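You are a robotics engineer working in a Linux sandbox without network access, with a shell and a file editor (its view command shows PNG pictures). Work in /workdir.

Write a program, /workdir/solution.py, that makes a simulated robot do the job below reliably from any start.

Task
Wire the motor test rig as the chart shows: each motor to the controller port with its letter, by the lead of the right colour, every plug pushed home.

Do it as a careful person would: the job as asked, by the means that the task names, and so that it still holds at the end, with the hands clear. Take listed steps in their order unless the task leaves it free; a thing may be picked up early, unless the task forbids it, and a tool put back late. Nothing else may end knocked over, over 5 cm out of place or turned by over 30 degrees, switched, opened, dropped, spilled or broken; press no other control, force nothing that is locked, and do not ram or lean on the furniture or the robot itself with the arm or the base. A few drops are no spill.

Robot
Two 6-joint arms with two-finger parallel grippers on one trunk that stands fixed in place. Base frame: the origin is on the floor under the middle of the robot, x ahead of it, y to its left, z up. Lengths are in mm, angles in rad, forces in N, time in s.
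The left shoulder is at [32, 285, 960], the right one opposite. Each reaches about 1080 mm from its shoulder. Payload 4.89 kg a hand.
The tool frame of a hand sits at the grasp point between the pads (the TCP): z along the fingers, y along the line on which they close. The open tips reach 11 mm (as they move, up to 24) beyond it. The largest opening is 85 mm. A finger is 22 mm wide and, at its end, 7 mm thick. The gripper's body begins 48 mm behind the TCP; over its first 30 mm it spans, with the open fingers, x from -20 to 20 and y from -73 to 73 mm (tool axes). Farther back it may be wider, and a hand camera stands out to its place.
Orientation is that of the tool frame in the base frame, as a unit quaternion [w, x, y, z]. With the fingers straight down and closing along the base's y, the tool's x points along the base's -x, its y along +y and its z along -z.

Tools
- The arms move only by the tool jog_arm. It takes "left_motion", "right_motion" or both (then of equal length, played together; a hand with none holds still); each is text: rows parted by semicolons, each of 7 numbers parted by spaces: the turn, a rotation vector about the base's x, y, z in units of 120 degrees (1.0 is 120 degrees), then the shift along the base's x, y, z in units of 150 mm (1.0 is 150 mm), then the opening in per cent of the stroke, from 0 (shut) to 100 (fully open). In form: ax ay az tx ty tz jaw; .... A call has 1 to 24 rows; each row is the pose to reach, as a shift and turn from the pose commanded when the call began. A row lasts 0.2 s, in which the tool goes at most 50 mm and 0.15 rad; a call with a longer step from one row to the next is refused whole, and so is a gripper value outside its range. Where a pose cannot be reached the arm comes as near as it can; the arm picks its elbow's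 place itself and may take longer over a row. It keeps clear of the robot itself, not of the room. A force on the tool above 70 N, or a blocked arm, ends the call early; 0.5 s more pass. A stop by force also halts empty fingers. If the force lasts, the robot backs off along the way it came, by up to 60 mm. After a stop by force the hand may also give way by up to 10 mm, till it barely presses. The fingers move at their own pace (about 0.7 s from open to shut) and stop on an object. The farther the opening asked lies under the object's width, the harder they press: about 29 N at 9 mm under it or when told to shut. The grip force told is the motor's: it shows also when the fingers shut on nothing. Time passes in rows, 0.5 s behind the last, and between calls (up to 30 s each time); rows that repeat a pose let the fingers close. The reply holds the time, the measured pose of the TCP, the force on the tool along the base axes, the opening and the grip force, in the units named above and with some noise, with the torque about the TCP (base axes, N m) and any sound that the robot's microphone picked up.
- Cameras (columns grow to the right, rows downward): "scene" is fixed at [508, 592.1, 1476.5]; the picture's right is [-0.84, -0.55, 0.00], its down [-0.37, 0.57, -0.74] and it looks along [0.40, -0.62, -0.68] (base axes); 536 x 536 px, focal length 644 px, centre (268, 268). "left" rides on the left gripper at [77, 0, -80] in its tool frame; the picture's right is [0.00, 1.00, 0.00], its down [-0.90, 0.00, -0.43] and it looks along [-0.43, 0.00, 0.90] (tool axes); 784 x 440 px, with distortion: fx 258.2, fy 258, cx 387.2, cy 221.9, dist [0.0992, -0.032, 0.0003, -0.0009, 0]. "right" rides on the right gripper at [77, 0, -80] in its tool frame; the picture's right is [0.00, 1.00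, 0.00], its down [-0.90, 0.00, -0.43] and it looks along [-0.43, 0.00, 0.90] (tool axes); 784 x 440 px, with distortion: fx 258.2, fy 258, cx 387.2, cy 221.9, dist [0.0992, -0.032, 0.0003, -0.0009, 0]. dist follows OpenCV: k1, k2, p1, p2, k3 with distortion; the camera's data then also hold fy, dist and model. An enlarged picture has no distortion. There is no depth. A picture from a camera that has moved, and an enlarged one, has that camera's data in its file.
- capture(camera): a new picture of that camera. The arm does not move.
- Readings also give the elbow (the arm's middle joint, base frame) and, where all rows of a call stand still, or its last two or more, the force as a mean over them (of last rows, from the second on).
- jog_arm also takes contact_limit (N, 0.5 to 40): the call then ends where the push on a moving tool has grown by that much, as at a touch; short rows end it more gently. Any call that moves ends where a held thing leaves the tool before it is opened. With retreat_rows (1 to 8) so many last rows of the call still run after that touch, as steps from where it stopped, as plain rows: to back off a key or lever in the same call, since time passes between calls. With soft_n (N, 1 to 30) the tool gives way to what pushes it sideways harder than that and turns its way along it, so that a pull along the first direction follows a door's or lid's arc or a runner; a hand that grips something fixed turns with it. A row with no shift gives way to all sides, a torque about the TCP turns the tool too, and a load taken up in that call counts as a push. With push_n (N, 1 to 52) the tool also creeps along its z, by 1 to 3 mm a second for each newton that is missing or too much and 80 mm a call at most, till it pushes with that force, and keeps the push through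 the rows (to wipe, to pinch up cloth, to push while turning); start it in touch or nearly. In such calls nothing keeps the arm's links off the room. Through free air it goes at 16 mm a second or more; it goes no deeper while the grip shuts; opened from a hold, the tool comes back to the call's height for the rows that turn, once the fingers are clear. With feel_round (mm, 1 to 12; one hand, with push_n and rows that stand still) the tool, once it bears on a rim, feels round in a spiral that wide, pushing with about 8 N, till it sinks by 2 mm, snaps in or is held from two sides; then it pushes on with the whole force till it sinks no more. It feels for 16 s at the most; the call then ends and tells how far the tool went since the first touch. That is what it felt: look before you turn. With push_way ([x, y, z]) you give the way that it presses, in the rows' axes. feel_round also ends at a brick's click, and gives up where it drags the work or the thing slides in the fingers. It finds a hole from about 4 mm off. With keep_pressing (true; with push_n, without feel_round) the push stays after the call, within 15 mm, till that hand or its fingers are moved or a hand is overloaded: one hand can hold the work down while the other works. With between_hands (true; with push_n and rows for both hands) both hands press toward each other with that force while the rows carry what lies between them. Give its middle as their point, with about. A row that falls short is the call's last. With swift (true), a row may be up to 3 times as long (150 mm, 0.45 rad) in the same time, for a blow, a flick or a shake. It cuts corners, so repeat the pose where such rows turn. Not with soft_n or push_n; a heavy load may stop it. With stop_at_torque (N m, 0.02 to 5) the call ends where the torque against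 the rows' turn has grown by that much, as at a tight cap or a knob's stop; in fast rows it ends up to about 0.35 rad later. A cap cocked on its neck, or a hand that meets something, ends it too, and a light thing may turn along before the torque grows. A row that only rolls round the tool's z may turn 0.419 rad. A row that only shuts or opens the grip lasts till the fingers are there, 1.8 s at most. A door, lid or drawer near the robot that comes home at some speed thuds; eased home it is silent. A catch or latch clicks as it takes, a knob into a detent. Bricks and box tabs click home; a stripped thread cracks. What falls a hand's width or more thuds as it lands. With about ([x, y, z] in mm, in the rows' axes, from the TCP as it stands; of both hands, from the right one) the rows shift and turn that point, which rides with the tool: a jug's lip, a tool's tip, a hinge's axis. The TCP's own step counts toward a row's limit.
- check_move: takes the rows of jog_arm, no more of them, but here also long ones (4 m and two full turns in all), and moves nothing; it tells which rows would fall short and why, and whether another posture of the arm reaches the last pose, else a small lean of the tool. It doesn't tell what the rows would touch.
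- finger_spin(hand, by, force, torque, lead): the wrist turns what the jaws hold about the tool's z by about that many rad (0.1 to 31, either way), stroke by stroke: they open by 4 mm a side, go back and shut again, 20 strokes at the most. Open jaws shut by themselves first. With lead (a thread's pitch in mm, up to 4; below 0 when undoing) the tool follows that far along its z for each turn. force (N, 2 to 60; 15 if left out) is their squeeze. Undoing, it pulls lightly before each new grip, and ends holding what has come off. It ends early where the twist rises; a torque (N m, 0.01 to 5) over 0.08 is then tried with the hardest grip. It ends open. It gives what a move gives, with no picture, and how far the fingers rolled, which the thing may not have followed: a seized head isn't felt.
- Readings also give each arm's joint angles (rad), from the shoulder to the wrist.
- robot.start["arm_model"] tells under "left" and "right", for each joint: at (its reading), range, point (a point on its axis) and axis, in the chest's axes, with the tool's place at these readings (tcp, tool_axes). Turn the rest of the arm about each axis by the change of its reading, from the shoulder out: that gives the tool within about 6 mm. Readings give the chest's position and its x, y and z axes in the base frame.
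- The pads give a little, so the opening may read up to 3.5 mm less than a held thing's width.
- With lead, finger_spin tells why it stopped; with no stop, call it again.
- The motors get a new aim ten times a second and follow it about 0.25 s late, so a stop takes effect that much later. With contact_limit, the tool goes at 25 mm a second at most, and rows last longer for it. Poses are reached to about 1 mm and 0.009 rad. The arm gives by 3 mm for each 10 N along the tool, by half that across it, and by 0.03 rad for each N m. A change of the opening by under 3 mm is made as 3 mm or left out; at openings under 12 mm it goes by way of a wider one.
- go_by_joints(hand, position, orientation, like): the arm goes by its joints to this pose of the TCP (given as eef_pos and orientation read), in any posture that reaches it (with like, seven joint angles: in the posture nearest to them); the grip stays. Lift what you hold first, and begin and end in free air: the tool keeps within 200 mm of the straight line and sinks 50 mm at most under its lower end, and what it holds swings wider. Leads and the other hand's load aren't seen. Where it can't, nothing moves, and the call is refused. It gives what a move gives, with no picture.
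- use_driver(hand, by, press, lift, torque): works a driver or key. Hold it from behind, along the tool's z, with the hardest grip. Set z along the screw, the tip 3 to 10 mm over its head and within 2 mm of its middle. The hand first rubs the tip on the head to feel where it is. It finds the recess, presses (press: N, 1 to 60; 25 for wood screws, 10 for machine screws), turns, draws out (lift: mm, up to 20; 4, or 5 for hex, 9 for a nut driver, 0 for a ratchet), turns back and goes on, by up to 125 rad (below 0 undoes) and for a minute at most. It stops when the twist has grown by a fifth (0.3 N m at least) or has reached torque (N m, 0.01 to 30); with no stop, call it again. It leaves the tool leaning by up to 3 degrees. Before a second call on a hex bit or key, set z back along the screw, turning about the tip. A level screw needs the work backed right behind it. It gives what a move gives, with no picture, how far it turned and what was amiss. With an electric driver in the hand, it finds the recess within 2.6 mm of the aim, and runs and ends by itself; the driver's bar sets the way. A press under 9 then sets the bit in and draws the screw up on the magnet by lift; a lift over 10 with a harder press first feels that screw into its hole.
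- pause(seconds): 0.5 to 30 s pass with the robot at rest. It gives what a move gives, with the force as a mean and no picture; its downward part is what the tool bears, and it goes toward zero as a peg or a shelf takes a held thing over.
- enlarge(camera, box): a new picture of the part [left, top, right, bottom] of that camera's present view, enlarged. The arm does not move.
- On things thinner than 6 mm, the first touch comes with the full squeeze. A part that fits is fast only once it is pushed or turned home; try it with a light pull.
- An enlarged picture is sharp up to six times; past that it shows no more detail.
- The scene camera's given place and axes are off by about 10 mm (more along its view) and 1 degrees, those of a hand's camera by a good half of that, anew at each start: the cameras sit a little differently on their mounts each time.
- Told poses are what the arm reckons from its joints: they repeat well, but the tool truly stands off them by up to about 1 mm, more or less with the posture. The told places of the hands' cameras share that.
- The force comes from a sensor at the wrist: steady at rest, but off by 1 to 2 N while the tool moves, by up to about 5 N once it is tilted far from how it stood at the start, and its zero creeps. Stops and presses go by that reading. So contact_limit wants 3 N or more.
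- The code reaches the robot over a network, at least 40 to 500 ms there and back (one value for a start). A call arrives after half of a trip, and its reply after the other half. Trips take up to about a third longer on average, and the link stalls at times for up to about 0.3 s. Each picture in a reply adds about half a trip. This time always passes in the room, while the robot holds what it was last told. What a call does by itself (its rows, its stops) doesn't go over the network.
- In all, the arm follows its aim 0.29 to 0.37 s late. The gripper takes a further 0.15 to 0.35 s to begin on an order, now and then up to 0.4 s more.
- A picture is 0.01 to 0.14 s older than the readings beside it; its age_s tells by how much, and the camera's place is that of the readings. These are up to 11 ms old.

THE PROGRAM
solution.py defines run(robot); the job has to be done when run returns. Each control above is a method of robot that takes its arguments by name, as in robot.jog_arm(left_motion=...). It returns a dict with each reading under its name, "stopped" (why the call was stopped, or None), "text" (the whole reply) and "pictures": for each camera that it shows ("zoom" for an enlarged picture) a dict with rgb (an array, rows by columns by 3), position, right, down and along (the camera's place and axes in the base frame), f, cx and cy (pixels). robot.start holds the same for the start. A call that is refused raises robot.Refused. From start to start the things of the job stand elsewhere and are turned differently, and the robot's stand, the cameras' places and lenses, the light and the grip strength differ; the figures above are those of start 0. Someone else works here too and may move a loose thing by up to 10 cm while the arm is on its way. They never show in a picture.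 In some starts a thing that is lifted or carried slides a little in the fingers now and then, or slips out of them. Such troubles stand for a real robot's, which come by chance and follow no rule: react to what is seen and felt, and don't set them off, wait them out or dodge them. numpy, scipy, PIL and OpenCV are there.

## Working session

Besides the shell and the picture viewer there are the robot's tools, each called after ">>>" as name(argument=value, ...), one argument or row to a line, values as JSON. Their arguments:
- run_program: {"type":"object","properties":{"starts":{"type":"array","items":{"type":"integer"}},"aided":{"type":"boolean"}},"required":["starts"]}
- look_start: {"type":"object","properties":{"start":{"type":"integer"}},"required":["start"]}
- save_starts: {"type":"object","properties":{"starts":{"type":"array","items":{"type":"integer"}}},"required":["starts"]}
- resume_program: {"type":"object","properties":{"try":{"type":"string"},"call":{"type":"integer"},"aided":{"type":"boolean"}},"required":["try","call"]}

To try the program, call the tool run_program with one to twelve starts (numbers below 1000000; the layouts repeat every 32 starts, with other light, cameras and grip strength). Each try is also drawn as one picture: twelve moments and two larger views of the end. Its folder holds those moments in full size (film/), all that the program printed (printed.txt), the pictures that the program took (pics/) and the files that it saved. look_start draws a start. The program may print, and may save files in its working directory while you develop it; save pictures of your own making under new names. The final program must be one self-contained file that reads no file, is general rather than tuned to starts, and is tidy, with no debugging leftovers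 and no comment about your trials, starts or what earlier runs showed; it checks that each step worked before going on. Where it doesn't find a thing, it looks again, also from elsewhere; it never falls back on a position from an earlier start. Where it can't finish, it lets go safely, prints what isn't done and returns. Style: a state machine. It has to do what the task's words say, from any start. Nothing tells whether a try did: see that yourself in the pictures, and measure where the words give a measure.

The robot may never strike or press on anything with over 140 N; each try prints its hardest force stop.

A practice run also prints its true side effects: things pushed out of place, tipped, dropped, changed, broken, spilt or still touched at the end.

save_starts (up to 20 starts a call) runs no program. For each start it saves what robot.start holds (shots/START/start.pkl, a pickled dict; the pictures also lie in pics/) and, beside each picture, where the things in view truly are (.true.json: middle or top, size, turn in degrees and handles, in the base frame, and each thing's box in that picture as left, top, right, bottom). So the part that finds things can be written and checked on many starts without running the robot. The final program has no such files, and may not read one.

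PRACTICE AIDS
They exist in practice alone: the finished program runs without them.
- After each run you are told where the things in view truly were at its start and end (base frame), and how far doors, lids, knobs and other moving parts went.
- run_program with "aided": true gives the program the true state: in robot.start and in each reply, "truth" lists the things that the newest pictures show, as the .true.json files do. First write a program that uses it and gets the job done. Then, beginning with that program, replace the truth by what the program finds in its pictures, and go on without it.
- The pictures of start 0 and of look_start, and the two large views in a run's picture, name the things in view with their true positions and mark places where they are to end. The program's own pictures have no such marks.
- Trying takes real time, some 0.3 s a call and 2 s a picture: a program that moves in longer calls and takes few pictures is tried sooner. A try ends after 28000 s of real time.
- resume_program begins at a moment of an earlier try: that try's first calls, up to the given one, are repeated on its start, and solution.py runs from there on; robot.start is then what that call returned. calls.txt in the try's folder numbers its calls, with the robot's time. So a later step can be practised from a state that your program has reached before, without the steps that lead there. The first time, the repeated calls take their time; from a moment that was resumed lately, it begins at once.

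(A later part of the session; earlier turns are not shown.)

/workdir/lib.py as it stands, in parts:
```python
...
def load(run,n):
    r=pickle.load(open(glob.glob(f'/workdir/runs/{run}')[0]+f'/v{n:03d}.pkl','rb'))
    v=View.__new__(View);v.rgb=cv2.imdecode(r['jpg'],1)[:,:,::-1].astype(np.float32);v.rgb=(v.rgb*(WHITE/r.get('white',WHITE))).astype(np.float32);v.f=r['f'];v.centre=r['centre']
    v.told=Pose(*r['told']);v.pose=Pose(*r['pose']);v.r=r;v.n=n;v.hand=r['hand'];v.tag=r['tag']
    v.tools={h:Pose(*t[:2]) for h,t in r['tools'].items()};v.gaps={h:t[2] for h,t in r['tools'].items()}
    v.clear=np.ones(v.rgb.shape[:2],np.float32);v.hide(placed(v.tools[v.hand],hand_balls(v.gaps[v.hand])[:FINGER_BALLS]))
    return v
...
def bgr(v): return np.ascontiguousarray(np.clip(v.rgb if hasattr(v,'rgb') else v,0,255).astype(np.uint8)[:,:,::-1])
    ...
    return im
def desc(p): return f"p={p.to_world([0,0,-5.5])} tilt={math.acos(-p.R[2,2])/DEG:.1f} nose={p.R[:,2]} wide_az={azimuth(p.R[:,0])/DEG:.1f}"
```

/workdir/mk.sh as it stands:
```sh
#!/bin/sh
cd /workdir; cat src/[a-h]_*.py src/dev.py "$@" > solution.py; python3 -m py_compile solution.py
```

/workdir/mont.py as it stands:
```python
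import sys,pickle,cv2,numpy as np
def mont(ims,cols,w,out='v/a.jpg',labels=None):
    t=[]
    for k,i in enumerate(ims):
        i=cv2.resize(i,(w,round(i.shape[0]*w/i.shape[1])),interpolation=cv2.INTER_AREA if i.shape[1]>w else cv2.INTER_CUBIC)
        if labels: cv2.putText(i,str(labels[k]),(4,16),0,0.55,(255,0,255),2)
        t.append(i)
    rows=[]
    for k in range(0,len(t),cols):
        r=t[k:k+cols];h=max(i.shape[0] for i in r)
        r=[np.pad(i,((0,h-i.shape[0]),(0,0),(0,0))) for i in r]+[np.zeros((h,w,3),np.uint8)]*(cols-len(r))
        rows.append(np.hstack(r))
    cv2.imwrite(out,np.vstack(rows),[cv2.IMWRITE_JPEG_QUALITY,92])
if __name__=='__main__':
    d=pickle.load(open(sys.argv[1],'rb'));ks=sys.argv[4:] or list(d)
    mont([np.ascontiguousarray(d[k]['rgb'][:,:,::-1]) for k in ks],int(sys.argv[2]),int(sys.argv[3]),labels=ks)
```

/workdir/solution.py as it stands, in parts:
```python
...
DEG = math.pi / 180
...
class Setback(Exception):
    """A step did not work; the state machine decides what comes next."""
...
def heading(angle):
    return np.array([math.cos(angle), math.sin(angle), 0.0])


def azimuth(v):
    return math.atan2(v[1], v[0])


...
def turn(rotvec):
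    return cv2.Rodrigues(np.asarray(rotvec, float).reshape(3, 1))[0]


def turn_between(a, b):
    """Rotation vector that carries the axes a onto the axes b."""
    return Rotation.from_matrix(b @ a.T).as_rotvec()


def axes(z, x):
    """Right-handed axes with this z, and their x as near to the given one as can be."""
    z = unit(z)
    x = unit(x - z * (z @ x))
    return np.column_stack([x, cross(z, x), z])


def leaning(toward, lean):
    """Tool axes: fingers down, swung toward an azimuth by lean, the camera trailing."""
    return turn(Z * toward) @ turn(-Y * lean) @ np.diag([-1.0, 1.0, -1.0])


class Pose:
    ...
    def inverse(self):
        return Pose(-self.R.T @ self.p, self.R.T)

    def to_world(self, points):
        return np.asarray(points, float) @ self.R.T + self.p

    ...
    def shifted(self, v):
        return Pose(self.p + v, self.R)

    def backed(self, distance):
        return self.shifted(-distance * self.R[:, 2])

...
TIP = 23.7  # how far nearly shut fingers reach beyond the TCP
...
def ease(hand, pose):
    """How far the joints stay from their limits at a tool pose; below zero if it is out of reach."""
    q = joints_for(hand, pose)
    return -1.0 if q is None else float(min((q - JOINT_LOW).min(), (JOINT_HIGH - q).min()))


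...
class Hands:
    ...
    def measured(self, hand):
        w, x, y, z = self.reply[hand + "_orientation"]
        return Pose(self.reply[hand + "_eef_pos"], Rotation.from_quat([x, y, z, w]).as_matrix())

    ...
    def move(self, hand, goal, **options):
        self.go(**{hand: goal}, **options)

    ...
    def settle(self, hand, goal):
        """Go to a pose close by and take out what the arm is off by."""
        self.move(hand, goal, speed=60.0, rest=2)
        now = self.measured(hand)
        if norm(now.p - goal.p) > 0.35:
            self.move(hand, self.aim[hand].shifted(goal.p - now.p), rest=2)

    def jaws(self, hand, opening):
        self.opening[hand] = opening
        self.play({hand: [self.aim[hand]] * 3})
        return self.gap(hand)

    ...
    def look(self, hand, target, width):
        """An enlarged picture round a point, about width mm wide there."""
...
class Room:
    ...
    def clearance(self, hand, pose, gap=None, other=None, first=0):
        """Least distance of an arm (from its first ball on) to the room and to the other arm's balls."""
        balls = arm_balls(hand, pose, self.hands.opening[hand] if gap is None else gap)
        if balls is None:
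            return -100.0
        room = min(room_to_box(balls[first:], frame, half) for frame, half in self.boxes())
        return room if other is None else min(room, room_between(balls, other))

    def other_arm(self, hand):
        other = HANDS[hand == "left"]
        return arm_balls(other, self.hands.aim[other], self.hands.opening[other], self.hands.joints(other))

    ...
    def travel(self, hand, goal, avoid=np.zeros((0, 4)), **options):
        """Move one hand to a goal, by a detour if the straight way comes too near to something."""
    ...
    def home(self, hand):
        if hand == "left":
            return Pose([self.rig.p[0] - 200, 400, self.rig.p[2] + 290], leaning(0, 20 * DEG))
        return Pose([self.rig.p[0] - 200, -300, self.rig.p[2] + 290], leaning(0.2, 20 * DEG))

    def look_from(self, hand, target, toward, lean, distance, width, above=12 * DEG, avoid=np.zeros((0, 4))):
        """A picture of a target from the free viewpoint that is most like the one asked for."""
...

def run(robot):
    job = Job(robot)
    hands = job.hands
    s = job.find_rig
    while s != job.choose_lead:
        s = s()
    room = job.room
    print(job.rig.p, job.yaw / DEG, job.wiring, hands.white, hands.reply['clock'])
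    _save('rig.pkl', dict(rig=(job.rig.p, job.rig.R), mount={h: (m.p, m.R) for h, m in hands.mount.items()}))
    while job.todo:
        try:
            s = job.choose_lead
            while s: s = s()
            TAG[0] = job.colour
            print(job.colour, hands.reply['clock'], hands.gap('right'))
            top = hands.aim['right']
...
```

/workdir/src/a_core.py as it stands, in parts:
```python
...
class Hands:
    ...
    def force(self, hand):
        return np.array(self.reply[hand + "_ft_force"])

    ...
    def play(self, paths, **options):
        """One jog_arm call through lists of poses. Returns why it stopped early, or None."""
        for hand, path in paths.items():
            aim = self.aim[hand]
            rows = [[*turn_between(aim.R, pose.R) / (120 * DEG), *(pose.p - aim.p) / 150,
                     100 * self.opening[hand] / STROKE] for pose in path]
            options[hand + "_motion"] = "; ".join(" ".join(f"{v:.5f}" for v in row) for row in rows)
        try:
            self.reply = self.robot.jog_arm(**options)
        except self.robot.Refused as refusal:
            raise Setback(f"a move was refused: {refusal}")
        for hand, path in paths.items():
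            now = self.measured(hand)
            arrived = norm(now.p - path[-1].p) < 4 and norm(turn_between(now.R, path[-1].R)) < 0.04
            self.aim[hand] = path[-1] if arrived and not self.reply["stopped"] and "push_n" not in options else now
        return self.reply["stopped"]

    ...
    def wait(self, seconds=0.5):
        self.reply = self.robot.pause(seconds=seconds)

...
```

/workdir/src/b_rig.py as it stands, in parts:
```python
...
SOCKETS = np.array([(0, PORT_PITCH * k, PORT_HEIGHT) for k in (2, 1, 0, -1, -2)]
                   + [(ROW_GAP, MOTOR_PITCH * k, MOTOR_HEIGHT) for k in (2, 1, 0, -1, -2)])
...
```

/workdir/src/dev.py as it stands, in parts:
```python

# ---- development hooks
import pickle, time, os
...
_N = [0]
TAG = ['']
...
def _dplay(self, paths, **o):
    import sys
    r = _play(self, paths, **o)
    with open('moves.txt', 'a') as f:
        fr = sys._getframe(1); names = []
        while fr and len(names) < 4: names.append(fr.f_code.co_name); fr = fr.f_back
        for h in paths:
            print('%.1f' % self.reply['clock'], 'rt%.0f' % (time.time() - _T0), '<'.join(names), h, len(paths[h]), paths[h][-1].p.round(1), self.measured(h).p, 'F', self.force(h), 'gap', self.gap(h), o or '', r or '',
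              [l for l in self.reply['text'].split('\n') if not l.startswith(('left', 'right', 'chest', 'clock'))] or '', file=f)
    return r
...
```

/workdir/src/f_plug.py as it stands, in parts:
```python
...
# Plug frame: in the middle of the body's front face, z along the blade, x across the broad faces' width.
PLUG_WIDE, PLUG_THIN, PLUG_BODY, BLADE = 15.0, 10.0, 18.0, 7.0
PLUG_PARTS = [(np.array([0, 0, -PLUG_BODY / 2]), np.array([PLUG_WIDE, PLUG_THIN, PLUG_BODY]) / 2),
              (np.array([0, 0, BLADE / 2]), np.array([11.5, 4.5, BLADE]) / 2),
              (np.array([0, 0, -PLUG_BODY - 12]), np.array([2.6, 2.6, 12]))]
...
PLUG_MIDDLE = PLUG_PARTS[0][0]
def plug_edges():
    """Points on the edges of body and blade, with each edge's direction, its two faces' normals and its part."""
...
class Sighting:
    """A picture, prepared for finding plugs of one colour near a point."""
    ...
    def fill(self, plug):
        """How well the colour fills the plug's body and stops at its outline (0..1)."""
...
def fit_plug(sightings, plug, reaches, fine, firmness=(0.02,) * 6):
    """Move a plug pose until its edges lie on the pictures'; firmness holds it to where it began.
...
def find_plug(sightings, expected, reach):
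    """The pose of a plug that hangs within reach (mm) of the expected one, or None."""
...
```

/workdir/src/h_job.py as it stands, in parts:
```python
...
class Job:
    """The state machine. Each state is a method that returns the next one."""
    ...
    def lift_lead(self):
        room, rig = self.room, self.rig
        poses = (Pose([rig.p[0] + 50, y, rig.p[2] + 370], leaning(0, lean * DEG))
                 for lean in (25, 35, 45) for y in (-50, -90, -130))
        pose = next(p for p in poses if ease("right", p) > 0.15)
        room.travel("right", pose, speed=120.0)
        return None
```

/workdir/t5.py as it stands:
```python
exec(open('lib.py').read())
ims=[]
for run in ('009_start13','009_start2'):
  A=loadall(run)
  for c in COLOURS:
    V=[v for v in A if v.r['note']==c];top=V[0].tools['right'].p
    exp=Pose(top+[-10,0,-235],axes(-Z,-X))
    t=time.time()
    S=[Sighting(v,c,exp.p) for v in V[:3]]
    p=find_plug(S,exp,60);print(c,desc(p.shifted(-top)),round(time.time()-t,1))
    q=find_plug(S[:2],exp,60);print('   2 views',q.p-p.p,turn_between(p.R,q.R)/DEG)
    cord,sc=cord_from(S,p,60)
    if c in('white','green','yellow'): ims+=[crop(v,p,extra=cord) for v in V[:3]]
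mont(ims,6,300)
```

```bash
cd /workdir && python3 - <<'EOF'
s=open('src/f_plug.py').read()
s=s.replace("15.0, 10.0, 18.0, 7.0","15.0, 10.0, 17.0, 8.0").replace("[11.5, 4.5, BLADE]","[11.5, 5.0, BLADE]")
s+='''

def plug_grip(slant, side):
    """The tool pose in the plug's frame: slanted from the plug's axis toward one side, the camera by the blade."""
    R = axes(math.cos(slant) * Z - math.sin(slant) * side, Z)
    return Pose(-3.0 * Z - R @ [11, 0, TIP], R)
'''
open('src/f_plug.py','w').write(s)
s=open('src/h_job.py').read()
s=s.replace('''        room.travel("right", pose, speed=120.0)
        return None
''','''        room.travel("right", pose, speed=120.0)
        return self.take_first

    # ------------------------------------------------------------ from hand to hand

    def sight_plug(self, hand, expected, viewpoints, reach=36):
        """Find a hanging plug from two viewpoints (azimuth, lean), or from more if that fails."""
        middle = expected.to_world(PLUG_MIDDLE)
        cord = np.array([[*(middle + Z * height), 25] for height in range(0, 120, 30)])
        sightings = []
        for n, (toward, lean) in enumerate(viewpoints):
            wide = n > 1
            view = self.room.look_from(hand, middle + 10 * Z, toward, lean, 290 if wide else 230,
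                                       460 if wide else 250, 8 * DEG, cord)
            sightings.append(Sighting(view, self.colour, middle))
            for group in ([sightings[-3:], sightings[-2:]] if wide else [sightings] * n):
                plug = find_plug(group, expected, 100 if wide else reach)
                if plug is not None:
                    return plug, group
        raise Setback(f"could not find the hanging {self.colour} plug")

    def grasp_plug(self, plug, sightings, grips, width):
        """Close the left hand on a hanging plug by the first of these grips that is free."""
        hands, room = self.hands, self.room
        hands.opening["left"] = width + 20
        other = room.other_arm("left")
        for grip in grips:
            poses = [(plug @ grip).backed(d) for d in (0, 50)]
            if all(ease("left", p) > 0.05 and room.clearance("left", p, other=other) > 1 for p in poses):
                break
        else:
            raise Setback("the left hand cannot get at the plug")
        room.travel("left", poses[1], np.array([[*plug.to_world([0, 0, -d]), 8] for d in (0, 15, 35, 55)]), rest=2)
        close = Sighting(hands.look("left", plug.to_world(PLUG_MIDDLE), 60), self.colour, plug.p)
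        before = plug
        plug, agreement = fit_plug(sightings + [close], plug, (2.5, 1.5, 1.0, 0.7), True)
        print("close fit", agreement, plug.p - before.p, turn_between(before.R, plug.R) / DEG, fit_plug.slips.ravel(), desc(plug))
        if close.fill(plug) < 0.2:
            raise Setback("the plug is not where it was seen")
        hands.settle("left", plug @ grip)
        self.held = hands.measured("left").inverse() @ plug
        gap = hands.jaws("left", 0.0)
        print("gap", gap)
        if not width - 3.5 < gap < width + 1.2:
            raise Setback(f"the fingers did not close squarely on the {self.colour} plug")
        self.check_held()

    def check_held(self):
        """Look at the plug between the left fingers and bring its place in the hand up to date."""
        hands = self.hands
        plug = hands.measured("left") @ self.held
        view = hands.look("left", plug.p, 60)
        view.clear[:] = 1
        sighting = Sighting(view, self.colour, plug.p)
        plug, agreement = fit_plug([sighting], plug, (2.5, 1.5, 1.0, 0.7), True, (0.05, 0.05, 0.05, 20, 20, 20))
        held = hands.measured("left").inverse() @ plug
        print("held", agreement, (held.p - self.held.p) @ self.held.R, turn_between(self.held.R, held.R) @ self.held.R / DEG)

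    def take_first(self):
        self.hands.opening["left"] = 60.0
        top = self.hands.aim["right"]
        expected = Pose(top.p - 235 * Z, axes(0.2 * X - Z, -X))
        plug, sightings = self.sight_plug("left", expected, np.radians([(-75, 32), (-15, 30), (-50, 25), (-100, 30), (10, 20)]))
        print("A", desc(plug.shifted(-top.p)))
        self.grasp_plug(plug, sightings, [plug_grip(a * DEG, X) for a in (48, 42, 36, 54)], PLUG_THIN)
        return self.let_hang

    def let_hang(self):
        """The right hand lets go, and the left one holds the lead out with the other plug hanging."""
        hands, room, rig = self.hands, self.room, self.rig
        hands.jaws("right", 50.0)
        hands.move("right", hands.aim["right"].shifted([-60, 0, 50]))
        room.travel("right", room.home("right"))
        poses = (Pose([rig.p[0] + x, y, rig.p[2] + 270], leaning(toward * DEG, lean * DEG))
                 for lean in (10, 20, 30) for x, y, toward in ((-20, -20, -25), (-40, 20, -25)))
        room.travel("left", next(p for p in poses if ease("left", p) > 0.15), speed=120.0)
        return self.regrip

    def regrip(self):
        hands, room = self.hands, self.room
        top = hands.aim["left"]
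        toward = azimuth(-top.R[:, 0])
        expected = Pose(top.p + 90 * heading(toward) - 170 * Z, axes(-Z, heading(toward)))
        views = [room.look_from("right", expected.p + 50 * Z, toward + a * DEG, l * DEG, 330, 560, 8 * DEG) for a, l in ((95, 40), (45, 30))]
        sightings = [Sighting(v, self.colour, expected.p) for v in views]
        plug = find_plug(sightings, expected, 90)
        print("B", desc(Pose(top.p, turn(Z * toward)).inverse() @ plug))
        return None
''')
s+='''

def run(robot):
    job = Job(robot)
    state = job.find_rig
    while state is not None:
        state = state()
'''
open('src/h_job.py','w').write(s)
s=open('lib.py').read()
s=s[:s.index("def desc(")]+"exec(open('/workdir/src/dev.py').read().split('# ---- hooks')[0])\n"
open('lib.py','w').write(s)
s=open('src/dev.py').read()
s=s.replace("# ---- development hooks",'''def desc(p): return f"p={p.p} tilt={math.acos(np.clip(-p.R[2,2],-1,1))/DEG:.1f} nose={p.R[:,2]} wide_az={azimuth(p.R[:,0])/DEG:.1f}"
# ---- hooks''')
s+='''
CALLS = [0]
RESUME = None
class _Counted:
    def __init__(self, robot): self._r = robot; self.start = robot.start; self.Refused = robot.Refused
    def __getattr__(self, name):
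        f = getattr(self._r, name)
        def g(**k):
            r = f(**k)
            CALLS[0] += 1
            return r
        return g
class _P(pickle.Pickler):
    def persistent_id(self, o):
        if isinstance(o, _Counted): return 'robot'
        if isinstance(o, type) and globals().get(o.__name__) is o: return 'C' + o.__name__
class _U(pickle.Unpickler):
    def persistent_load(self, k): return _ROBOT[0] if k == 'robot' else globals()[k[1:]]
_ROBOT = [None]
def _checkpoint(job, name):
    import copy, io, zlib
    j = copy.copy(job); h = j.hands = copy.copy(job.hands); j.bench = j.lead = None
    h.reply = {k: v for k, v in h.reply.items() if k not in ('pictures', 'truth')}
    h.lens = {k: dict(v, rgb=np.zeros(v['rgb'].shape[:2] + (0,))) for k, v in h.lens.items()}
    if j.room: j.room = copy.copy(j.room); j.room.hands = h
    b = io.BytesIO(); _P(b, 1).dump((j, name, CALLS[0], _N[0]))
    open('state_%03d_%s.bin' % (CALLS[0], name), 'wb').write(zlib.compress(b.getvalue()))
def begin(robot):
    import io, zlib
    robot = _ROBOT[0] = _Counted(robot)
    if RESUME is None:
        job = Job(robot); return job, job.find_rig
    job, name, CALLS[0], _N[0] = _U(io.BytesIO(zlib.decompress(RESUME))).load()
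    for k, v in Job.__new__(Job).__class__.__init__.__globals__.get('_DEFAULTS', {}).items(): job.__dict__.setdefault(k, v)
    print('resumed', name, np.array(robot.start.get('left_eef_pos', [0, 0, 0])) - job.hands.reply['left_eef_pos'], np.array(robot.start.get('right_eef_pos', [0, 0, 0])) - job.hands.reply['right_eef_pos'])
    return job, getattr(job, name)
def truth_of(job, cam='left'):
    t = job.hands.robot.capture(camera=cam).get('truth') or []
    return [(x['centre'], x.get('yaw'), x.get('tilt')) for x in (t['things'] if isinstance(t, dict) else t) if x['name'] == job.colour + ' plug']
def steps(job, state, until=None):
    while state is not None and state.__name__ != until:
        TAG[0] = job.colour
        _checkpoint(job, state.__name__)
        print('--', state.__name__, job.colour, 'call', CALLS[0], 'pic', _N[0] + 1, 't', job.hands.reply['clock'])
        state = state()
    if state is not None: _checkpoint(job, state.__name__)
    return state
'''
s=s.replace("    for k, v in Job.__new__(Job).__class__.__init__.__globals__.get('_DEFAULTS', {}).items(): job.__dict__.setdefault(k, v)\n","")
s=s.replace("print('%.1f' % self.reply['clock'],","print('#%d' % CALLS[0], '%.1f' % self.reply['clock'],")
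open('src/dev.py','w').write(s)
EOF
cat > mk.py <<'EOF'
#!/usr/bin/env python3
"""mk.py main.py [state.bin]"""
import sys,glob,py_compile
t=''.join(open(f).read() for f in sorted(glob.glob('/workdir/src/[a-h]_*.py')))
if len(sys.argv)>1:
    t+=open('/workdir/src/dev.py').read()
    if len(sys.argv)>2: t+='RESUME = %r\n'%open(glob.glob(sys.argv[2])[0],'rb').read()
    t+=open(sys.argv[1]).read()
open('/workdir/solution.py','w').write(t);py_compile.compile('/workdir/solution.py',doraise=True)
EOF
chmod +x mk.py; cat > src/probe3.py <<'EOF'

def run(robot):
    job, state = begin(robot)
    steps(job, state)
    print(truth_of(job, 'right'), job.hands.measured('left') .to_world(job.held.to_world([0, 0, -4.5])))
EOF
./mk.py src/probe3.py; python3 t5.py | grep -v "2 views" | cut -c1-120 | head -40
```

```text
plug fit 1.37 0.65 [1.37 1.37 1.37 1.36 0.75 0.75 0.73 0.69]
red p=[  -9.26    1.27 -216.53] tilt=11.5 nose=[ 0.19 -0.07 -0.98] wide_az=176.1 0.4
plug fit 1.34 0.64 [1.34 1.32 1.32 1.32 1.32 0.61 0.55 0.53]
plug fit 1.27 0.64 [1.27 1.27 1.26 1.26 0.74 0.65 0.64 0.6 ]
green p=[ -15.2    -1.28 -218.68] tilt=9.1 nose=[ 0.16 -0.03 -0.99] wide_az=-179.2 0.4
plug fit 1.27 0.65 [1.27 1.26 1.25 1.23 1.22 1.21 1.11 0.53]
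plug fit 1.3 0.59 [1.3  1.3  1.3  1.3  0.74 0.72 0.71 0.67]
blue p=[   4.23   -0.8  -231.36] tilt=12.1 nose=[ 0.2  -0.05 -0.98] wide_az=179.9 0.4
plug fit 1.34 0.66 [1.34 1.3  1.28 1.28 0.88 0.7  0.65 0.62]
plug fit 1.37 0.62 [1.37 1.36 1.36 1.31 1.3  1.29 0.87 0.68]
yellow p=[  -6.61    3.12 -238.76] tilt=6.2 nose=[ 0.11  0.02 -0.99] wide_az=178.8 0.3
plug fit 1.36 0.63 [1.36 1.36 1.17 1.08 0.83 0.78 0.67 0.66]
plug fit 1.38 0.66 [1.38 1.38 1.38 1.04 0.91 0.82 0.76 0.65]
white p=[  -8.      2.38 -249.47] tilt=11.9 nose=[ 0.2   0.03 -0.98] wide_az=180.0 0.2
plug fit 1.36 0.63 [1.36 1.36 1.36 1.36 0.98 0.98 0.76 0.63 0.6  0.59 0.56 0.54]
plug fit 1.14 0.57 [1.14 1.04 1.02 0.86 0.74 0.66 0.66 0.59]
red p=[   6.96   -1.95 -236.06] tilt=11.8 nose=[ 0.19 -0.07 -0.98] wide_az=-179.9 0.3
plug fit 1.14 0.56 [1.14 1.07 1.07 0.87 0.78 0.76 0.69 0.67]
plug fit 1.13 0.6 [1.13 1.13 1.13 0.98 0.81 0.78 0.63 0.62]
green p=[  -3.92   -2.07 -236.31] tilt=9.7 nose=[ 0.16 -0.06 -0.99] wide_az=178.6 0.3
plug fit 1.29 0.68 [1.29 1.29 1.28 0.81 0.77 0.7  0.67 0.6 ]
plug fit 1.19 0.55 [1.19 1.17 1.17 1.13 0.88 0.82 0.78 0.64]
blue p=[   8.11   -2.65 -231.5 ] tilt=12.4 nose=[ 0.21 -0.05 -0.98] wide_az=175.7 0.3
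plug fit 1.27 0.66 [1.27 1.26 1.26 0.81 0.76 0.76 0.72 0.62]
plug fit 1.28 0.58 [1.28 1.28 1.27 1.25 0.82 0.8  0.8  0.77]
yellow p=[  42.41    2.99 -215.13] tilt=36.6 nose=[ 0.59 -0.06 -0.8 ] wide_az=-179.5 0.3
plug fit 1.31 0.61 [1.31 1.31 1.3  0.96 0.74 0.59 0.52 0.44]
plug fit 1.22 0.57 [1.22 1.21 1.21 0.93 0.86 0.82 0.76 0.67 0.56 0.55 0.53 0.52]
white p=[   2.05    1.8  -235.09] tilt=11.3 nose=[ 0.19  0.04 -0.98] wide_az=178.8 0.7
plug fit 1.3 0.57 [1.3  1.29 1.29 1.02 0.8  0.74 0.73 0.69 0.64 0.63 0.63 0.62]
```

>>> run_program(
  starts=[13,2],
  aided=true,
)

```text
start 13: the program ran to its end; ended at 110 s after 50 calls; force stops 0; side effects: mr green lead out is still touched; picture: runs/010_start13/film.png
truly, at the start (base frame, mm): red lead middle [933.0, 142.0, 752.0]; red plug middle [1026.0, 148.0, 755.0], turned -6.0 degrees; red plug middle [1022.0, 114.0, 755.0], turned 8.0 degrees; green lead middle [932.0, 48.0, 752.0]; green plug middle [1021.0, 78.0, 755.0], turned 1.0 degrees; green plug middle [1026.0, 44.0, 755.0], turned 14.0 degrees; blue lead middle [798.0, -48.0, 752.0]; blue plug middle [890.0, -35.0, 755.0], turned -6.0 degrees; blue plug middle [889.0, -69.0, 755.0], turned 4.0 degrees; yellow lead middle [943.0, -106.0, 753.0]; yellow plug middle [1024.0, -61.0, 755.0], turned -162.0 degrees; yellow plug middle [1034.0, -93.0, 755.0], turned 167.0 degrees; white lead middle [848.0, -126.0, 752.0]; white plug middle [942.0, -122.0, 755.0], turned -11.0 degrees; white plug middle [937.0, -155.0, 755.0], turned 1.0 degrees; motor test rig middle [878.0, 337.0, 783.0], turned -86.0 degrees
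truly, at the end (base frame, mm): red lead middle [933.0, 142.0, 752.0]; red plug middle [1026.0, 148.0, 755.0], turned -6.0 degrees; red plug middle [1022.0, 114.0, 755.0], turned 8.0 degrees; green lead middle [886.0, -45.0, 924.0]; green plug middle [817.0, -18.0, 994.0], turned -115.0 degrees; green plug middle [865.0, -39.0, 773.0], turned -107.0 degrees; blue lead middle [798.0, -48.0, 752.0]; blue plug middle [890.0, -34.0, 755.0], turned 73.0 degrees; blue plug middle [889.0, -69.0, 755.0], turned 4.0 degrees; yellow lead middle [943.0, -106.0, 753.0]; yellow plug middle [1024.0, -61.0, 755.0], turned -162.0 degrees; yellow plug middle [1034.0, -93.0, 755.0], turned 167.0 degrees; white lead middle [848.0, -126.0, 752.0]; white plug middle [942.0, -122.0, 755.0], turned -11.0 degrees; white plug middle [937.0, -155.0, 755.0], turned 1.0 degrees; usb stick middle [1100.0, 130.0, 803.0], turned -90.0 degrees
-- find_rig None call 0 pic 1 t 0.0
-- measure_rig None call 2 pic 2 t 2.1
-- study_chart None call 18 pic 9 t 40.3
-- choose_lead None call 21 pic 10 t 47.1
-- pick_cord green call 23 pic 11 t 50.7
touch 2.8113427218612514 -2.4540634919801647 lean 19.999999999999993 [-1.6 -0.5  2.1]
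gap 1.9 [-0.9 -0.8  0.8]
-- lift_lead green call 30 pic 12 t 65.1
-- take_first green call 31 pic 12 t 69.0
plug fit 1.4 0.72 [1.4  1.4  0.75 0.71 0.7  0.7  0.69 0.68 0.66 0.64 0.61 0.57]
A p=[ -13.24   -1.25 -219.34] tilt=11.1 nose=[ 0.19 -0.05 -0.98] wide_az=-179.5
close fit 0.7068049610591949 [-0.08  0.15 -0.08] [ 0.11 -0.11  0.08] [ 0.07  0.22 -0.07  0.03  0.16 -0.21] p=[878.74 -51.09 898.64] tilt=11.2 nose=[ 0.19 -0.05 -0.98] wide_az=-179.4
gap 9.9
held 0.589710449069633 [0.16 0.16 0.44] [-0.09 -0.07  0.13]
-- let_hang green call 41 pic 16 t 88.7
-- regrip green call 45 pic 16 t 100.0
plug fit 1.32 0.64 [1.32 1.32 1.31 1.31 0.89 0.86 0.76 0.68]
B p=[  45.72    1.7  -250.4 ] tilt=11.0 nose=[-0.19 -0.03 -0.98] wide_az=7.5
[([817.0, -18.0, 994.0], -115.0, 38), ([865.0, -39.0, 773.0], -107.0, 12)] [816.41 -17.03 993.22]

start 2: the program ran to its end; ended at 88 s after 52 calls; force stops 0; side effects: mr green lead out is still touched; picture: runs/010_start2/film.png
truly, at the start (base frame, mm): red lead middle [747.0, 29.0, 752.0]; red plug middle [832.0, 65.0, 755.0], turned 14.0 degrees; red plug middle [840.0, 32.0, 755.0], turned 27.0 degrees; green lead middle [609.0, -76.0, 752.0]; green plug middle [691.0, -30.0, 755.0], turned 8.0 degrees; green plug middle [702.0, -62.0, 755.0], turned -16.0 degrees; blue lead middle [782.0, -42.0, 752.0]; blue plug middle [874.0, -27.0, 755.0], turned -5.0 degrees; blue plug middle [873.0, -61.0, 755.0], turned -26.0 degrees; yellow lead middle [841.0, -80.0, 752.0]; yellow plug middle [937.0, -77.0, 755.0], turned -26.0 degrees; yellow plug middle [920.0, -107.0, 755.0], turned -84.0 degrees; white lead middle [712.0, -229.0, 752.0]; white plug middle [804.0, -212.0, 755.0], turned -7.0 degrees; white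 plug middle [804.0, -246.0, 755.0], turned 6.0 degrees; motor test rig middle [706.0, 215.0, 783.0], turned -91.0 degrees
truly, at the end (base frame, mm): red lead middle [747.0, 29.0, 752.0]; red plug middle [832.0, 65.0, 755.0], turned 14.0 degrees; red plug middle [840.0, 32.0, 755.0], turned 27.0 degrees; green lead middle [716.0, -51.0, 927.0]; green plug middle [644.0, -18.0, 994.0], turned -115.0 degrees; green plug middle [698.0, -43.0, 778.0], turned -111.0 degrees; blue lead middle [782.0, -42.0, 752.0]; blue plug middle [874.0, -27.0, 755.0], turned -5.0 degrees; blue plug middle [873.0, -61.0, 755.0], turned -26.0 degrees; yellow lead middle [841.0, -80.0, 752.0]; yellow plug middle [937.0, -77.0, 755.0], turned -26.0 degrees; yellow plug middle [920.0, -107.0, 755.0], turned -84.0 degrees; white lead middle [712.0, -229.0, 752.0]; white plug middle [804.0, -212.0, 755.0], turned -7.0 degrees; white plug middle [804.0, -246.0, 755.0], turned 6.0 degrees; motor test rig middle [706.0, 215.0, 783.0], turned -91.0 degrees
-- find_rig None call 0 pic 1 t 0.0
-- measure_rig None call 2 pic 2 t 2.0
-- study_chart None call 18 pic 9 t 31.2
-- choose_lead None call 21 pic 10 t 37.5
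-- pick_cord green call 25 pic 12 t 43.4
touch 2.4513759034152827 0.2811835964240329 lean 0.0 [ 0.7 -0.1  0.9]
gap 3.1 [ 0.4 -0.1  0. ]
-- lift_lead green call 32 pic 13 t 53.7
-- take_first green call 33 pic 13 t 57.5
plug fit 1.43 0.71 [1.43 1.42 1.42 1.41 0.87 0.85 0.78 0.76]
A p=[  -1.75   -1.6  -233.4 ] tilt=12.4 nose=[ 0.21 -0.05 -0.98] wide_az=-179.3
close fit 0.683101100907931 [0.05 0.17 0.18] [ 0.24 -0.55  1.28] [ 0.02 -0.1   0.03 -0.03 -0.06  0.13] p=[717.35 -51.43 885.23] tilt=12.9 nose=[ 0.22 -0.04 -0.97] wide_az=-178.1
gap 9.9
held 0.5866503767715008 [ 0.39 -0.09  0.58] [ 0.19 -0.01 -0.02]
-- let_hang green call 43 pic 17 t 72.6
-- regrip green call 47 pic 17 t 81.3
plug fit 1.24 0.59 [1.24 1.22 1.19 1.02 0.93 0.82 0.79 0.78]
B p=[  53.31    0.3  -243.67] tilt=10.5 nose=[-0.18  0.03 -0.98] wide_az=4.7
[([644.0, -18.0, 994.0], -115.0, 39), ([698.0, -43.0, 778.0], -111.0, 12)] [643.72 -17.51 994.17]
```

```bash
cd /workdir && cat > t5.py <<'EOF'
import sys
exec(open('lib.py').read())
run=sys.argv[1];ns=[int(x) for x in sys.argv[4:]]
A=[load(run,n) for n in ns]
mont([bgr(v) for v in A],int(sys.argv[2]),int(sys.argv[3]),labels=[f'{v.n} {v.tag}' for v in A])
EOF
cp t5.py pv.py; python3 pv.py 010_start13 3 600 12 13 14 15 16 17; ls runs/010_start13/film
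```

```text
00_0s.png
01_6s.png
02_25s.png
03_32s.png
04_40s.png
05_55s.png
06_61s.png
07_77s.png
08_85s.png
09_92s.png
10_107s.png
11_110s.png
```

View /workdir/runs/010_start13/film.png

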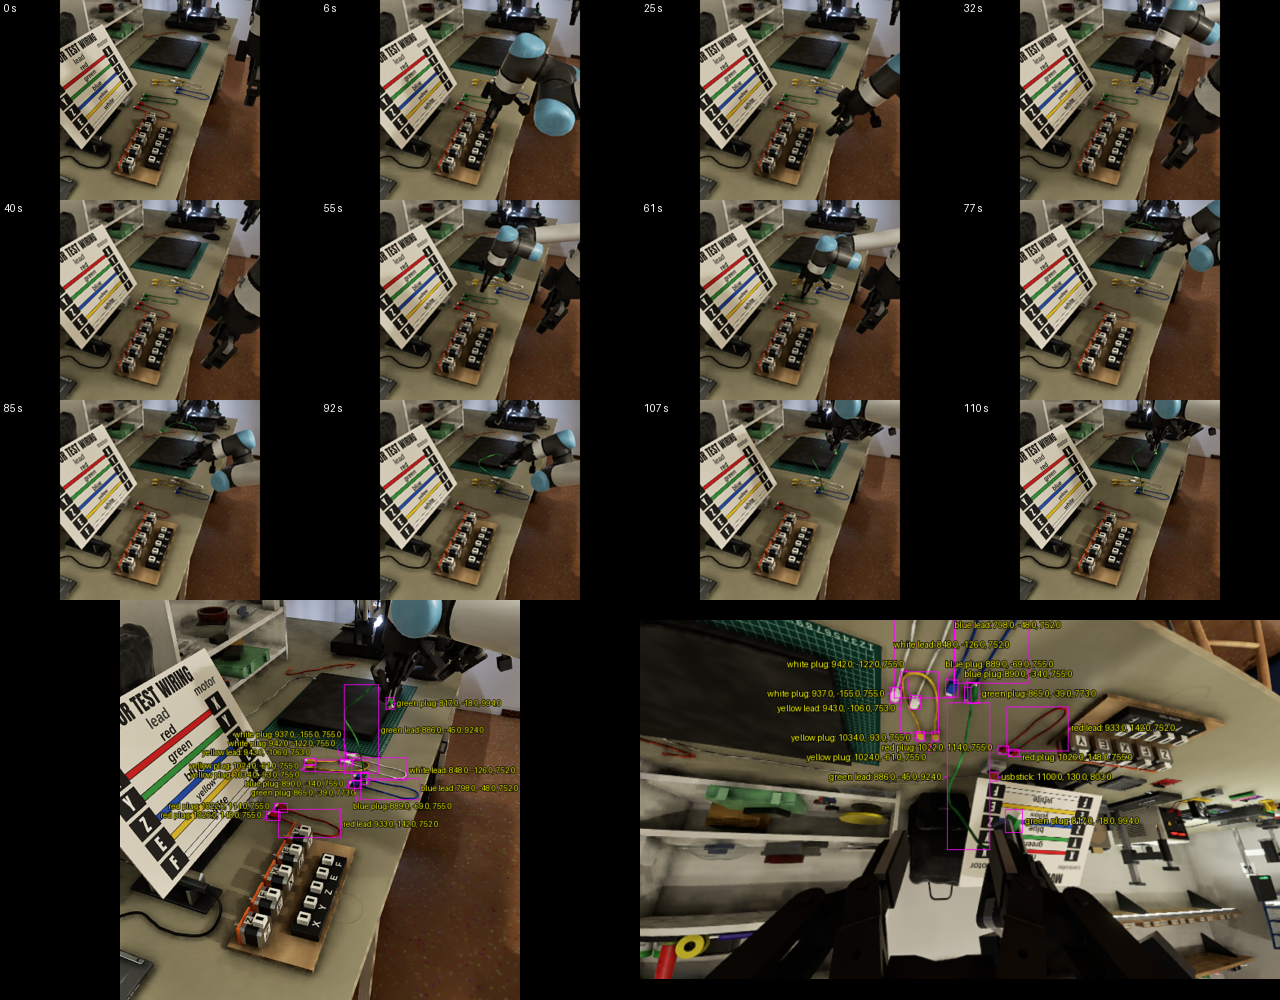

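View /workdir/v/a.jpg

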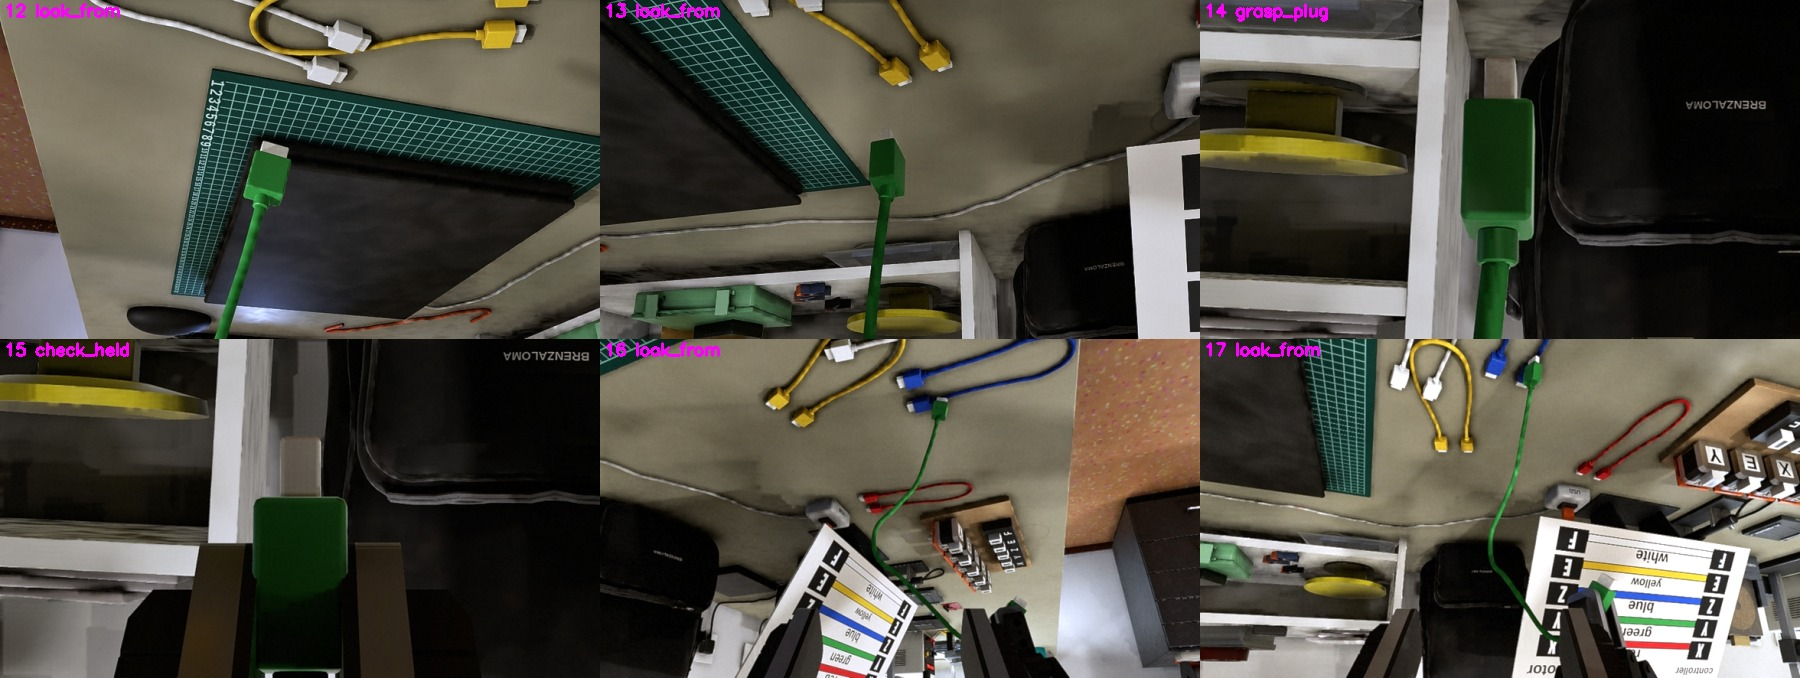

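```bash
cd /workdir && cat > src/probe4.py <<'EOF'

def run(robot):
    job, state = begin(robot)
    hands, room = job.hands, job.room
    def seat(k, dx=0, dy=0, spin=0, tilt=0):
        return job.rig @ Pose(SOCKETS[k] + [dx, dy, 0], turn(Y * tilt * DEG) @ turn(Z * spin * DEG) @ axes(-Z, -X))
    def tool(s, h): return s.shifted(h * Z) @ job.held.inverse()
    def rel(s): return job.rig.R.T @ ((hands.measured('left') @ job.held).p - s.p)
    def extra(): return [l for l in hands.reply['text'].split('\n') if not l.startswith(('left', 'right', 'chest', 'clock'))]
    room.travel('right', room.home('right'))
    s = seat(1)
    room.travel('left', tool(s, 150), speed=120.)
    hands.move('left', tool(s, 30), speed=100.)
    hands.settle('left', tool(s, 11))
    hands.look('left', s.p, 80)
    f0 = hands.force('left'); print('f0', f0)
    for h in [9, 8, 7, 6, 5, 4, 3, 2, 1, 0, -1, -2, -3, -4, -5, -6, -7]:
        st = hands.play({'left': [tool(s, h)] * 3})
        print(h, rel(s), hands.force('left') - f0, extra())
        if (hands.force('left') - f0)[2] > 35: break
    hands.look('left', s.p, 80)
    job.check_held()
    for h in [-3, -1, 0, 1, 2, 3, 4, 5, 6, 7, 8, 9, 10, 12, 14]:
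        st = hands.play({'left': [tool(s, h)] * 3})
        print(h, rel(s), hands.force('left') - f0, extra())
    job.check_held()
EOF
./mk.py src/probe4.py runs/010_start13/state_045_regrip.bin; sed -n 43,48p runs/010_start13/calls.txt | cut -c1-150
cat > t6.py <<'EOF'
exec(open('lib.py').read())
D=[]
for run,ns in (('010_start13',(12,13,14)),('010_start2',(13,14,15))):
    V=[load(run,n) for n in ns];exp=Pose(V[2].r['target']-8*Z,axes(-Z,-X))
    S=[Sighting(v,'green',exp.p) for v in V];D.append((S,find_plug(S[:2],exp,20)))
def cost(x):
    global PLUG_EDGES,BEVEL
    PLUG_PARTS[0]=(np.array([0,0,-x[2]/2]),np.array(x[:3])/2);PLUG_PARTS[1]=(np.array([0,0,x[5]/2]),np.array(x[3:6])/2);BEVEL=x[6]
    PLUG_EDGES=plug_edges()
    return np.mean([fit_plug(S,p,(1.2,1,.7,.7),True)[1] for S,p in D])
x=np.array([15,10,17,11.5,5,8,.15]);b=cost(x);print(b)
for st in (.5,.25,.12):
    for i in range(7):
        for d in (1,-1):
            while True:
                y=x.copy();y[i]+=d*st*(.3 if i==6 else 1);c=cost(y)
                if c>b: x,b=y,c
                else: break
    print(x,b)
EOF
python3 t6.py
```

```text
43 94.0 s jog_arm
44 97.0 s jog_arm
45 100.0 s jog_arm
46 103.5 s jog_arm
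47 104.0 s enlarge
48 107.4 s jog_arm
plug fit 1.42 0.74 [1.42 1.42 0.81 0.8  0.77 0.75 0.7  0.69 0.66 0.63 0.6  0.6 ]
plug fit 1.43 0.71 [1.43 1.42 1.41 1.4  0.86 0.75 0.74 0.7 ]
0.6969875858228693
[15.   10.   17.   11.    4.5   7.    0.15] 0.7637695355110106
[15.   10.   17.   11.75  4.75  7.    0.15] 0.7808201109794068
[15.12 10.   17.   11.99  4.75  7.    0.15] 0.7891787743743759
```

>>> resume_program(
  try="010_start13",
  call=45,
)

```text
start 13: the program ran to its end; ended at 172 s after 41 calls; force stops 0; side effects: mr green lead out is still touched; picture: runs/011_start13/film.png
truly, at the start (base frame, mm): red lead middle [933.0, 142.0, 752.0]; red plug middle [1026.0, 148.0, 755.0], turned -6.0 degrees; red plug middle [1022.0, 114.0, 755.0], turned 8.0 degrees; green lead middle [932.0, 48.0, 752.0]; green plug middle [1021.0, 78.0, 755.0], turned 1.0 degrees; green plug middle [1026.0, 44.0, 755.0], turned 14.0 degrees; blue lead middle [798.0, -48.0, 752.0]; blue plug middle [890.0, -35.0, 755.0], turned -6.0 degrees; blue plug middle [889.0, -69.0, 755.0], turned 4.0 degrees; yellow lead middle [943.0, -106.0, 753.0]; yellow plug middle [1024.0, -61.0, 755.0], turned -162.0 degrees; yellow plug middle [1034.0, -93.0, 755.0], turned 167.0 degrees; white lead middle [848.0, -126.0, 752.0]; white plug middle [942.0, -122.0, 755.0], turned -11.0 degrees; white plug middle [937.0, -155.0, 755.0], turned 1.0 degrees; motor test rig middle [878.0, 337.0, 783.0], turned -86.0 degrees
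truly, at the end (base frame, mm): red lead middle [933.0, 142.0, 752.0]; red plug middle [1026.0, 148.0, 755.0], turned -6.0 degrees; red plug middle [1022.0, 114.0, 755.0], turned 8.0 degrees; green lead middle [907.0, 364.0, 849.0]; green plug middle [839.0, 371.0, 814.0], turned -86.0 degrees; green plug middle [872.0, 295.0, 774.0], turned -74.0 degrees; blue lead middle [798.0, -48.0, 752.0]; blue plug middle [890.0, -34.0, 755.0], turned 173.0 degrees; blue plug middle [889.0, -69.0, 755.0], turned 4.0 degrees; yellow lead middle [943.0, -106.0, 753.0]; yellow plug middle [1024.0, -61.0, 755.0], turned -162.0 degrees; yellow plug middle [1034.0, -93.0, 755.0], turned 167.0 degrees; white lead middle [848.0, -126.0, 752.0]; white plug middle [942.0, -122.0, 755.0], turned -11.0 degrees; white plug middle [937.0, -155.0, 755.0], turned 1.0 degrees; motor test rig middle [877.0, 339.0, 783.0], turned -86.0 degrees
resumed regrip [ 0.  -0.1  0.3] [-0.2  0.1  0.1]
f0 [0.1 1.  0.1]
9 [-0.24  0.68  8.49] [ 0.1 -0.5  0.5] []
8 [-0.1  -0.25  8.19] [ 0.5 -3.5  1.8] []
7 [-0.25 -0.19  8.01] [ 0.8 -3.8  2.1] []
6 [-0.66 -0.26  6.81] [ 0.8 -3.9  2.6] []
5 [-0.39 -0.28  6.34] [ 0.8 -3.9  3.3] []
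4 [-0.54 -0.27  6.46] [ 0.4 -3.6  4.4] []
3 [-0.54 -0.27  6.46] [ 0.7 -3.4  4.5] []
2 [-0.56 -0.2   6.09] [ 0.1 -3.5  6.2] []
1 [-0.03 -0.34  3.92] [-2.  -4.  13.1] []
0 [-0.11 -0.38  3.79] [-4.4 -2.3 14.6] []
-1 [-0.09 -0.13  0.09] [-2.2 -4.4 10. ] ['heard: snap']
-2 [-0.09 -0.07  0.09] [-2.7 -4.6 11.1] []
-3 [-0.09 -0.17  0.09] [-2.8 -4.6 12.7] []
-4 [-0.1  -0.23  0.09] [-2.9 -4.7 14.8] []
-5 [-0.11 -0.23 -0.01] [-3.7 -4.1 23.6] []
-6 [-0.04 -0.18 -0.04] [-4.5 -3.8 34.4] []
-7 [ 0.16 -0.2  -0.17] [-5.6 -3.3 47.2] []
held 0.48705039096066416 [0.11 0.01 0.12] [-0.07 -0.01  0.09]
-3 [ 0.37 -0.39 -2.26] [-5.7 -4.  48. ] []
-1 [ 0.42 -0.4  -2.28] [-5.7 -3.8 45.5] []
0 [ 0.35 -0.4  -2.31] [-6.1 -3.8 42.9] []
1 [ 0.35 -0.4  -2.31] [-5.6 -3.8 41.6] []
2 [ 0.35 -0.4  -2.31] [-5.3 -4.1 39.5] []
3 [ 0.33 -0.4  -2.25] [-2.9 -5.6 28.5] []
4 [ 0.38 -0.41 -2.27] [ 1.  -5.4 17.7] []
5 [ 0.38 -0.37 -2.27] [ 3.5 -7.7  5.3] []
6 [-0.98  1.21 -1.3 ] [ 3.8 -5.6 -9.6] []
7 [ 0.18  1.72 11.87] [-0.1 -0.8  0.2] ['heard: pop']
8 [-0.47  0.29  7.59] [ 0.7 -0.4 -0.1] []
9 [-0.26  0.37  8.89] [ 0.6 -0.5  0.3] []
10 [-0.36  0.38  9.69] [ 0.  -0.5 -0.1] []
12 [-0.5   0.36 11.79] [ 0.3 -1.   0.5] []
14 [-0.41  0.26 13.69] [ 0.4 -1.1  0.2] []
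held 0.44329060215953836 [-1.48 -0.29 -0.48] [-0.15  0.05  0.01]
```

```bash
cd /workdir && sed -i 's/15.0, 10.0, 17.0, 8.0/15.0, 10.0, 17.0, 7.0/; s/\[11.5, 5.0, BLADE\]/[11.8, 4.8, BLADE]/' src/f_plug.py && python3 - <<'EOF'
s=open('src/a_core.py').read()
old=s[s.index("            now = self.measured(hand)\n            arrived"):s.index('        return self.reply["stopped"]')]
new='''            crept = self.reply["stopped"] or "push_n" in options
            self.aim[hand] = self.measured(hand) if crept else path[-1]
'''
s=s.replace(old,new)
open('src/a_core.py','w').write(s)
s=open('src/probe4.py').read()
s=s[:s.index("    hands.settle('left', tool(s, 11))")]+'''    for dx, dy, spin, tilt in [(0,0,0,0),(0,1.2,0,0),(0,-1.2,0,0),(0,2.2,0,0),(0,-2.2,0,0),(1.5,0,0,0),(-1.5,0,0,0),(2.5,0,0,0),(-2.5,0,0,0),(0,0,8,0),(0,0,16,0),(0,0,0,8),(0,0,0,-15)]:
        s2 = seat(1, dx, dy, spin, tilt)
        hands.move('left', tool(s2, 12), rest=2)
        a = rel(s); f0 = hands.force('left')
        hands.move('left', tool(s2, 2.5), speed=15., rest=3)
        print((dx, dy, spin, tilt), a, rel(s), hands.force('left') - f0, extra())
        hands.move('left', tool(s2, 12))
    s2 = seat(1, 2, 2.5)
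    hands.move('left', tool(s2, 9), rest=2)
    f0 = hands.force('left')
    hands.play({'left': [hands.aim['left']] * 3}, push_n=30, push_way=[0, 0, -1], feel_round=5)
    print(rel(s), hands.force('left') - f0, extra(), hands.reply['clock'])
    hands.wait(1)
    print(rel(s), hands.force('left') - f0, extra(), hands.reply['clock'])
    job.check_held()
    hands.jaws('left', 22.)
    print(rel(s), hands.force('left') - f0, extra(), hands.reply['clock'])
    hands.move('left', hands.aim['left'].backed(50))
    hands.look('left', s.p, 80)
    room.look_from('left', s.p, 0, 20 * DEG, 300, 500)
    room.look_from('left', s.p, -90 * DEG, 40 * DEG, 250, 120)
'''
open('src/probe4.py','w').write(s)
EOF
./mk.py src/probe4.py runs/010_start13/state_045_regrip.bin
```

```text
(no output)
```

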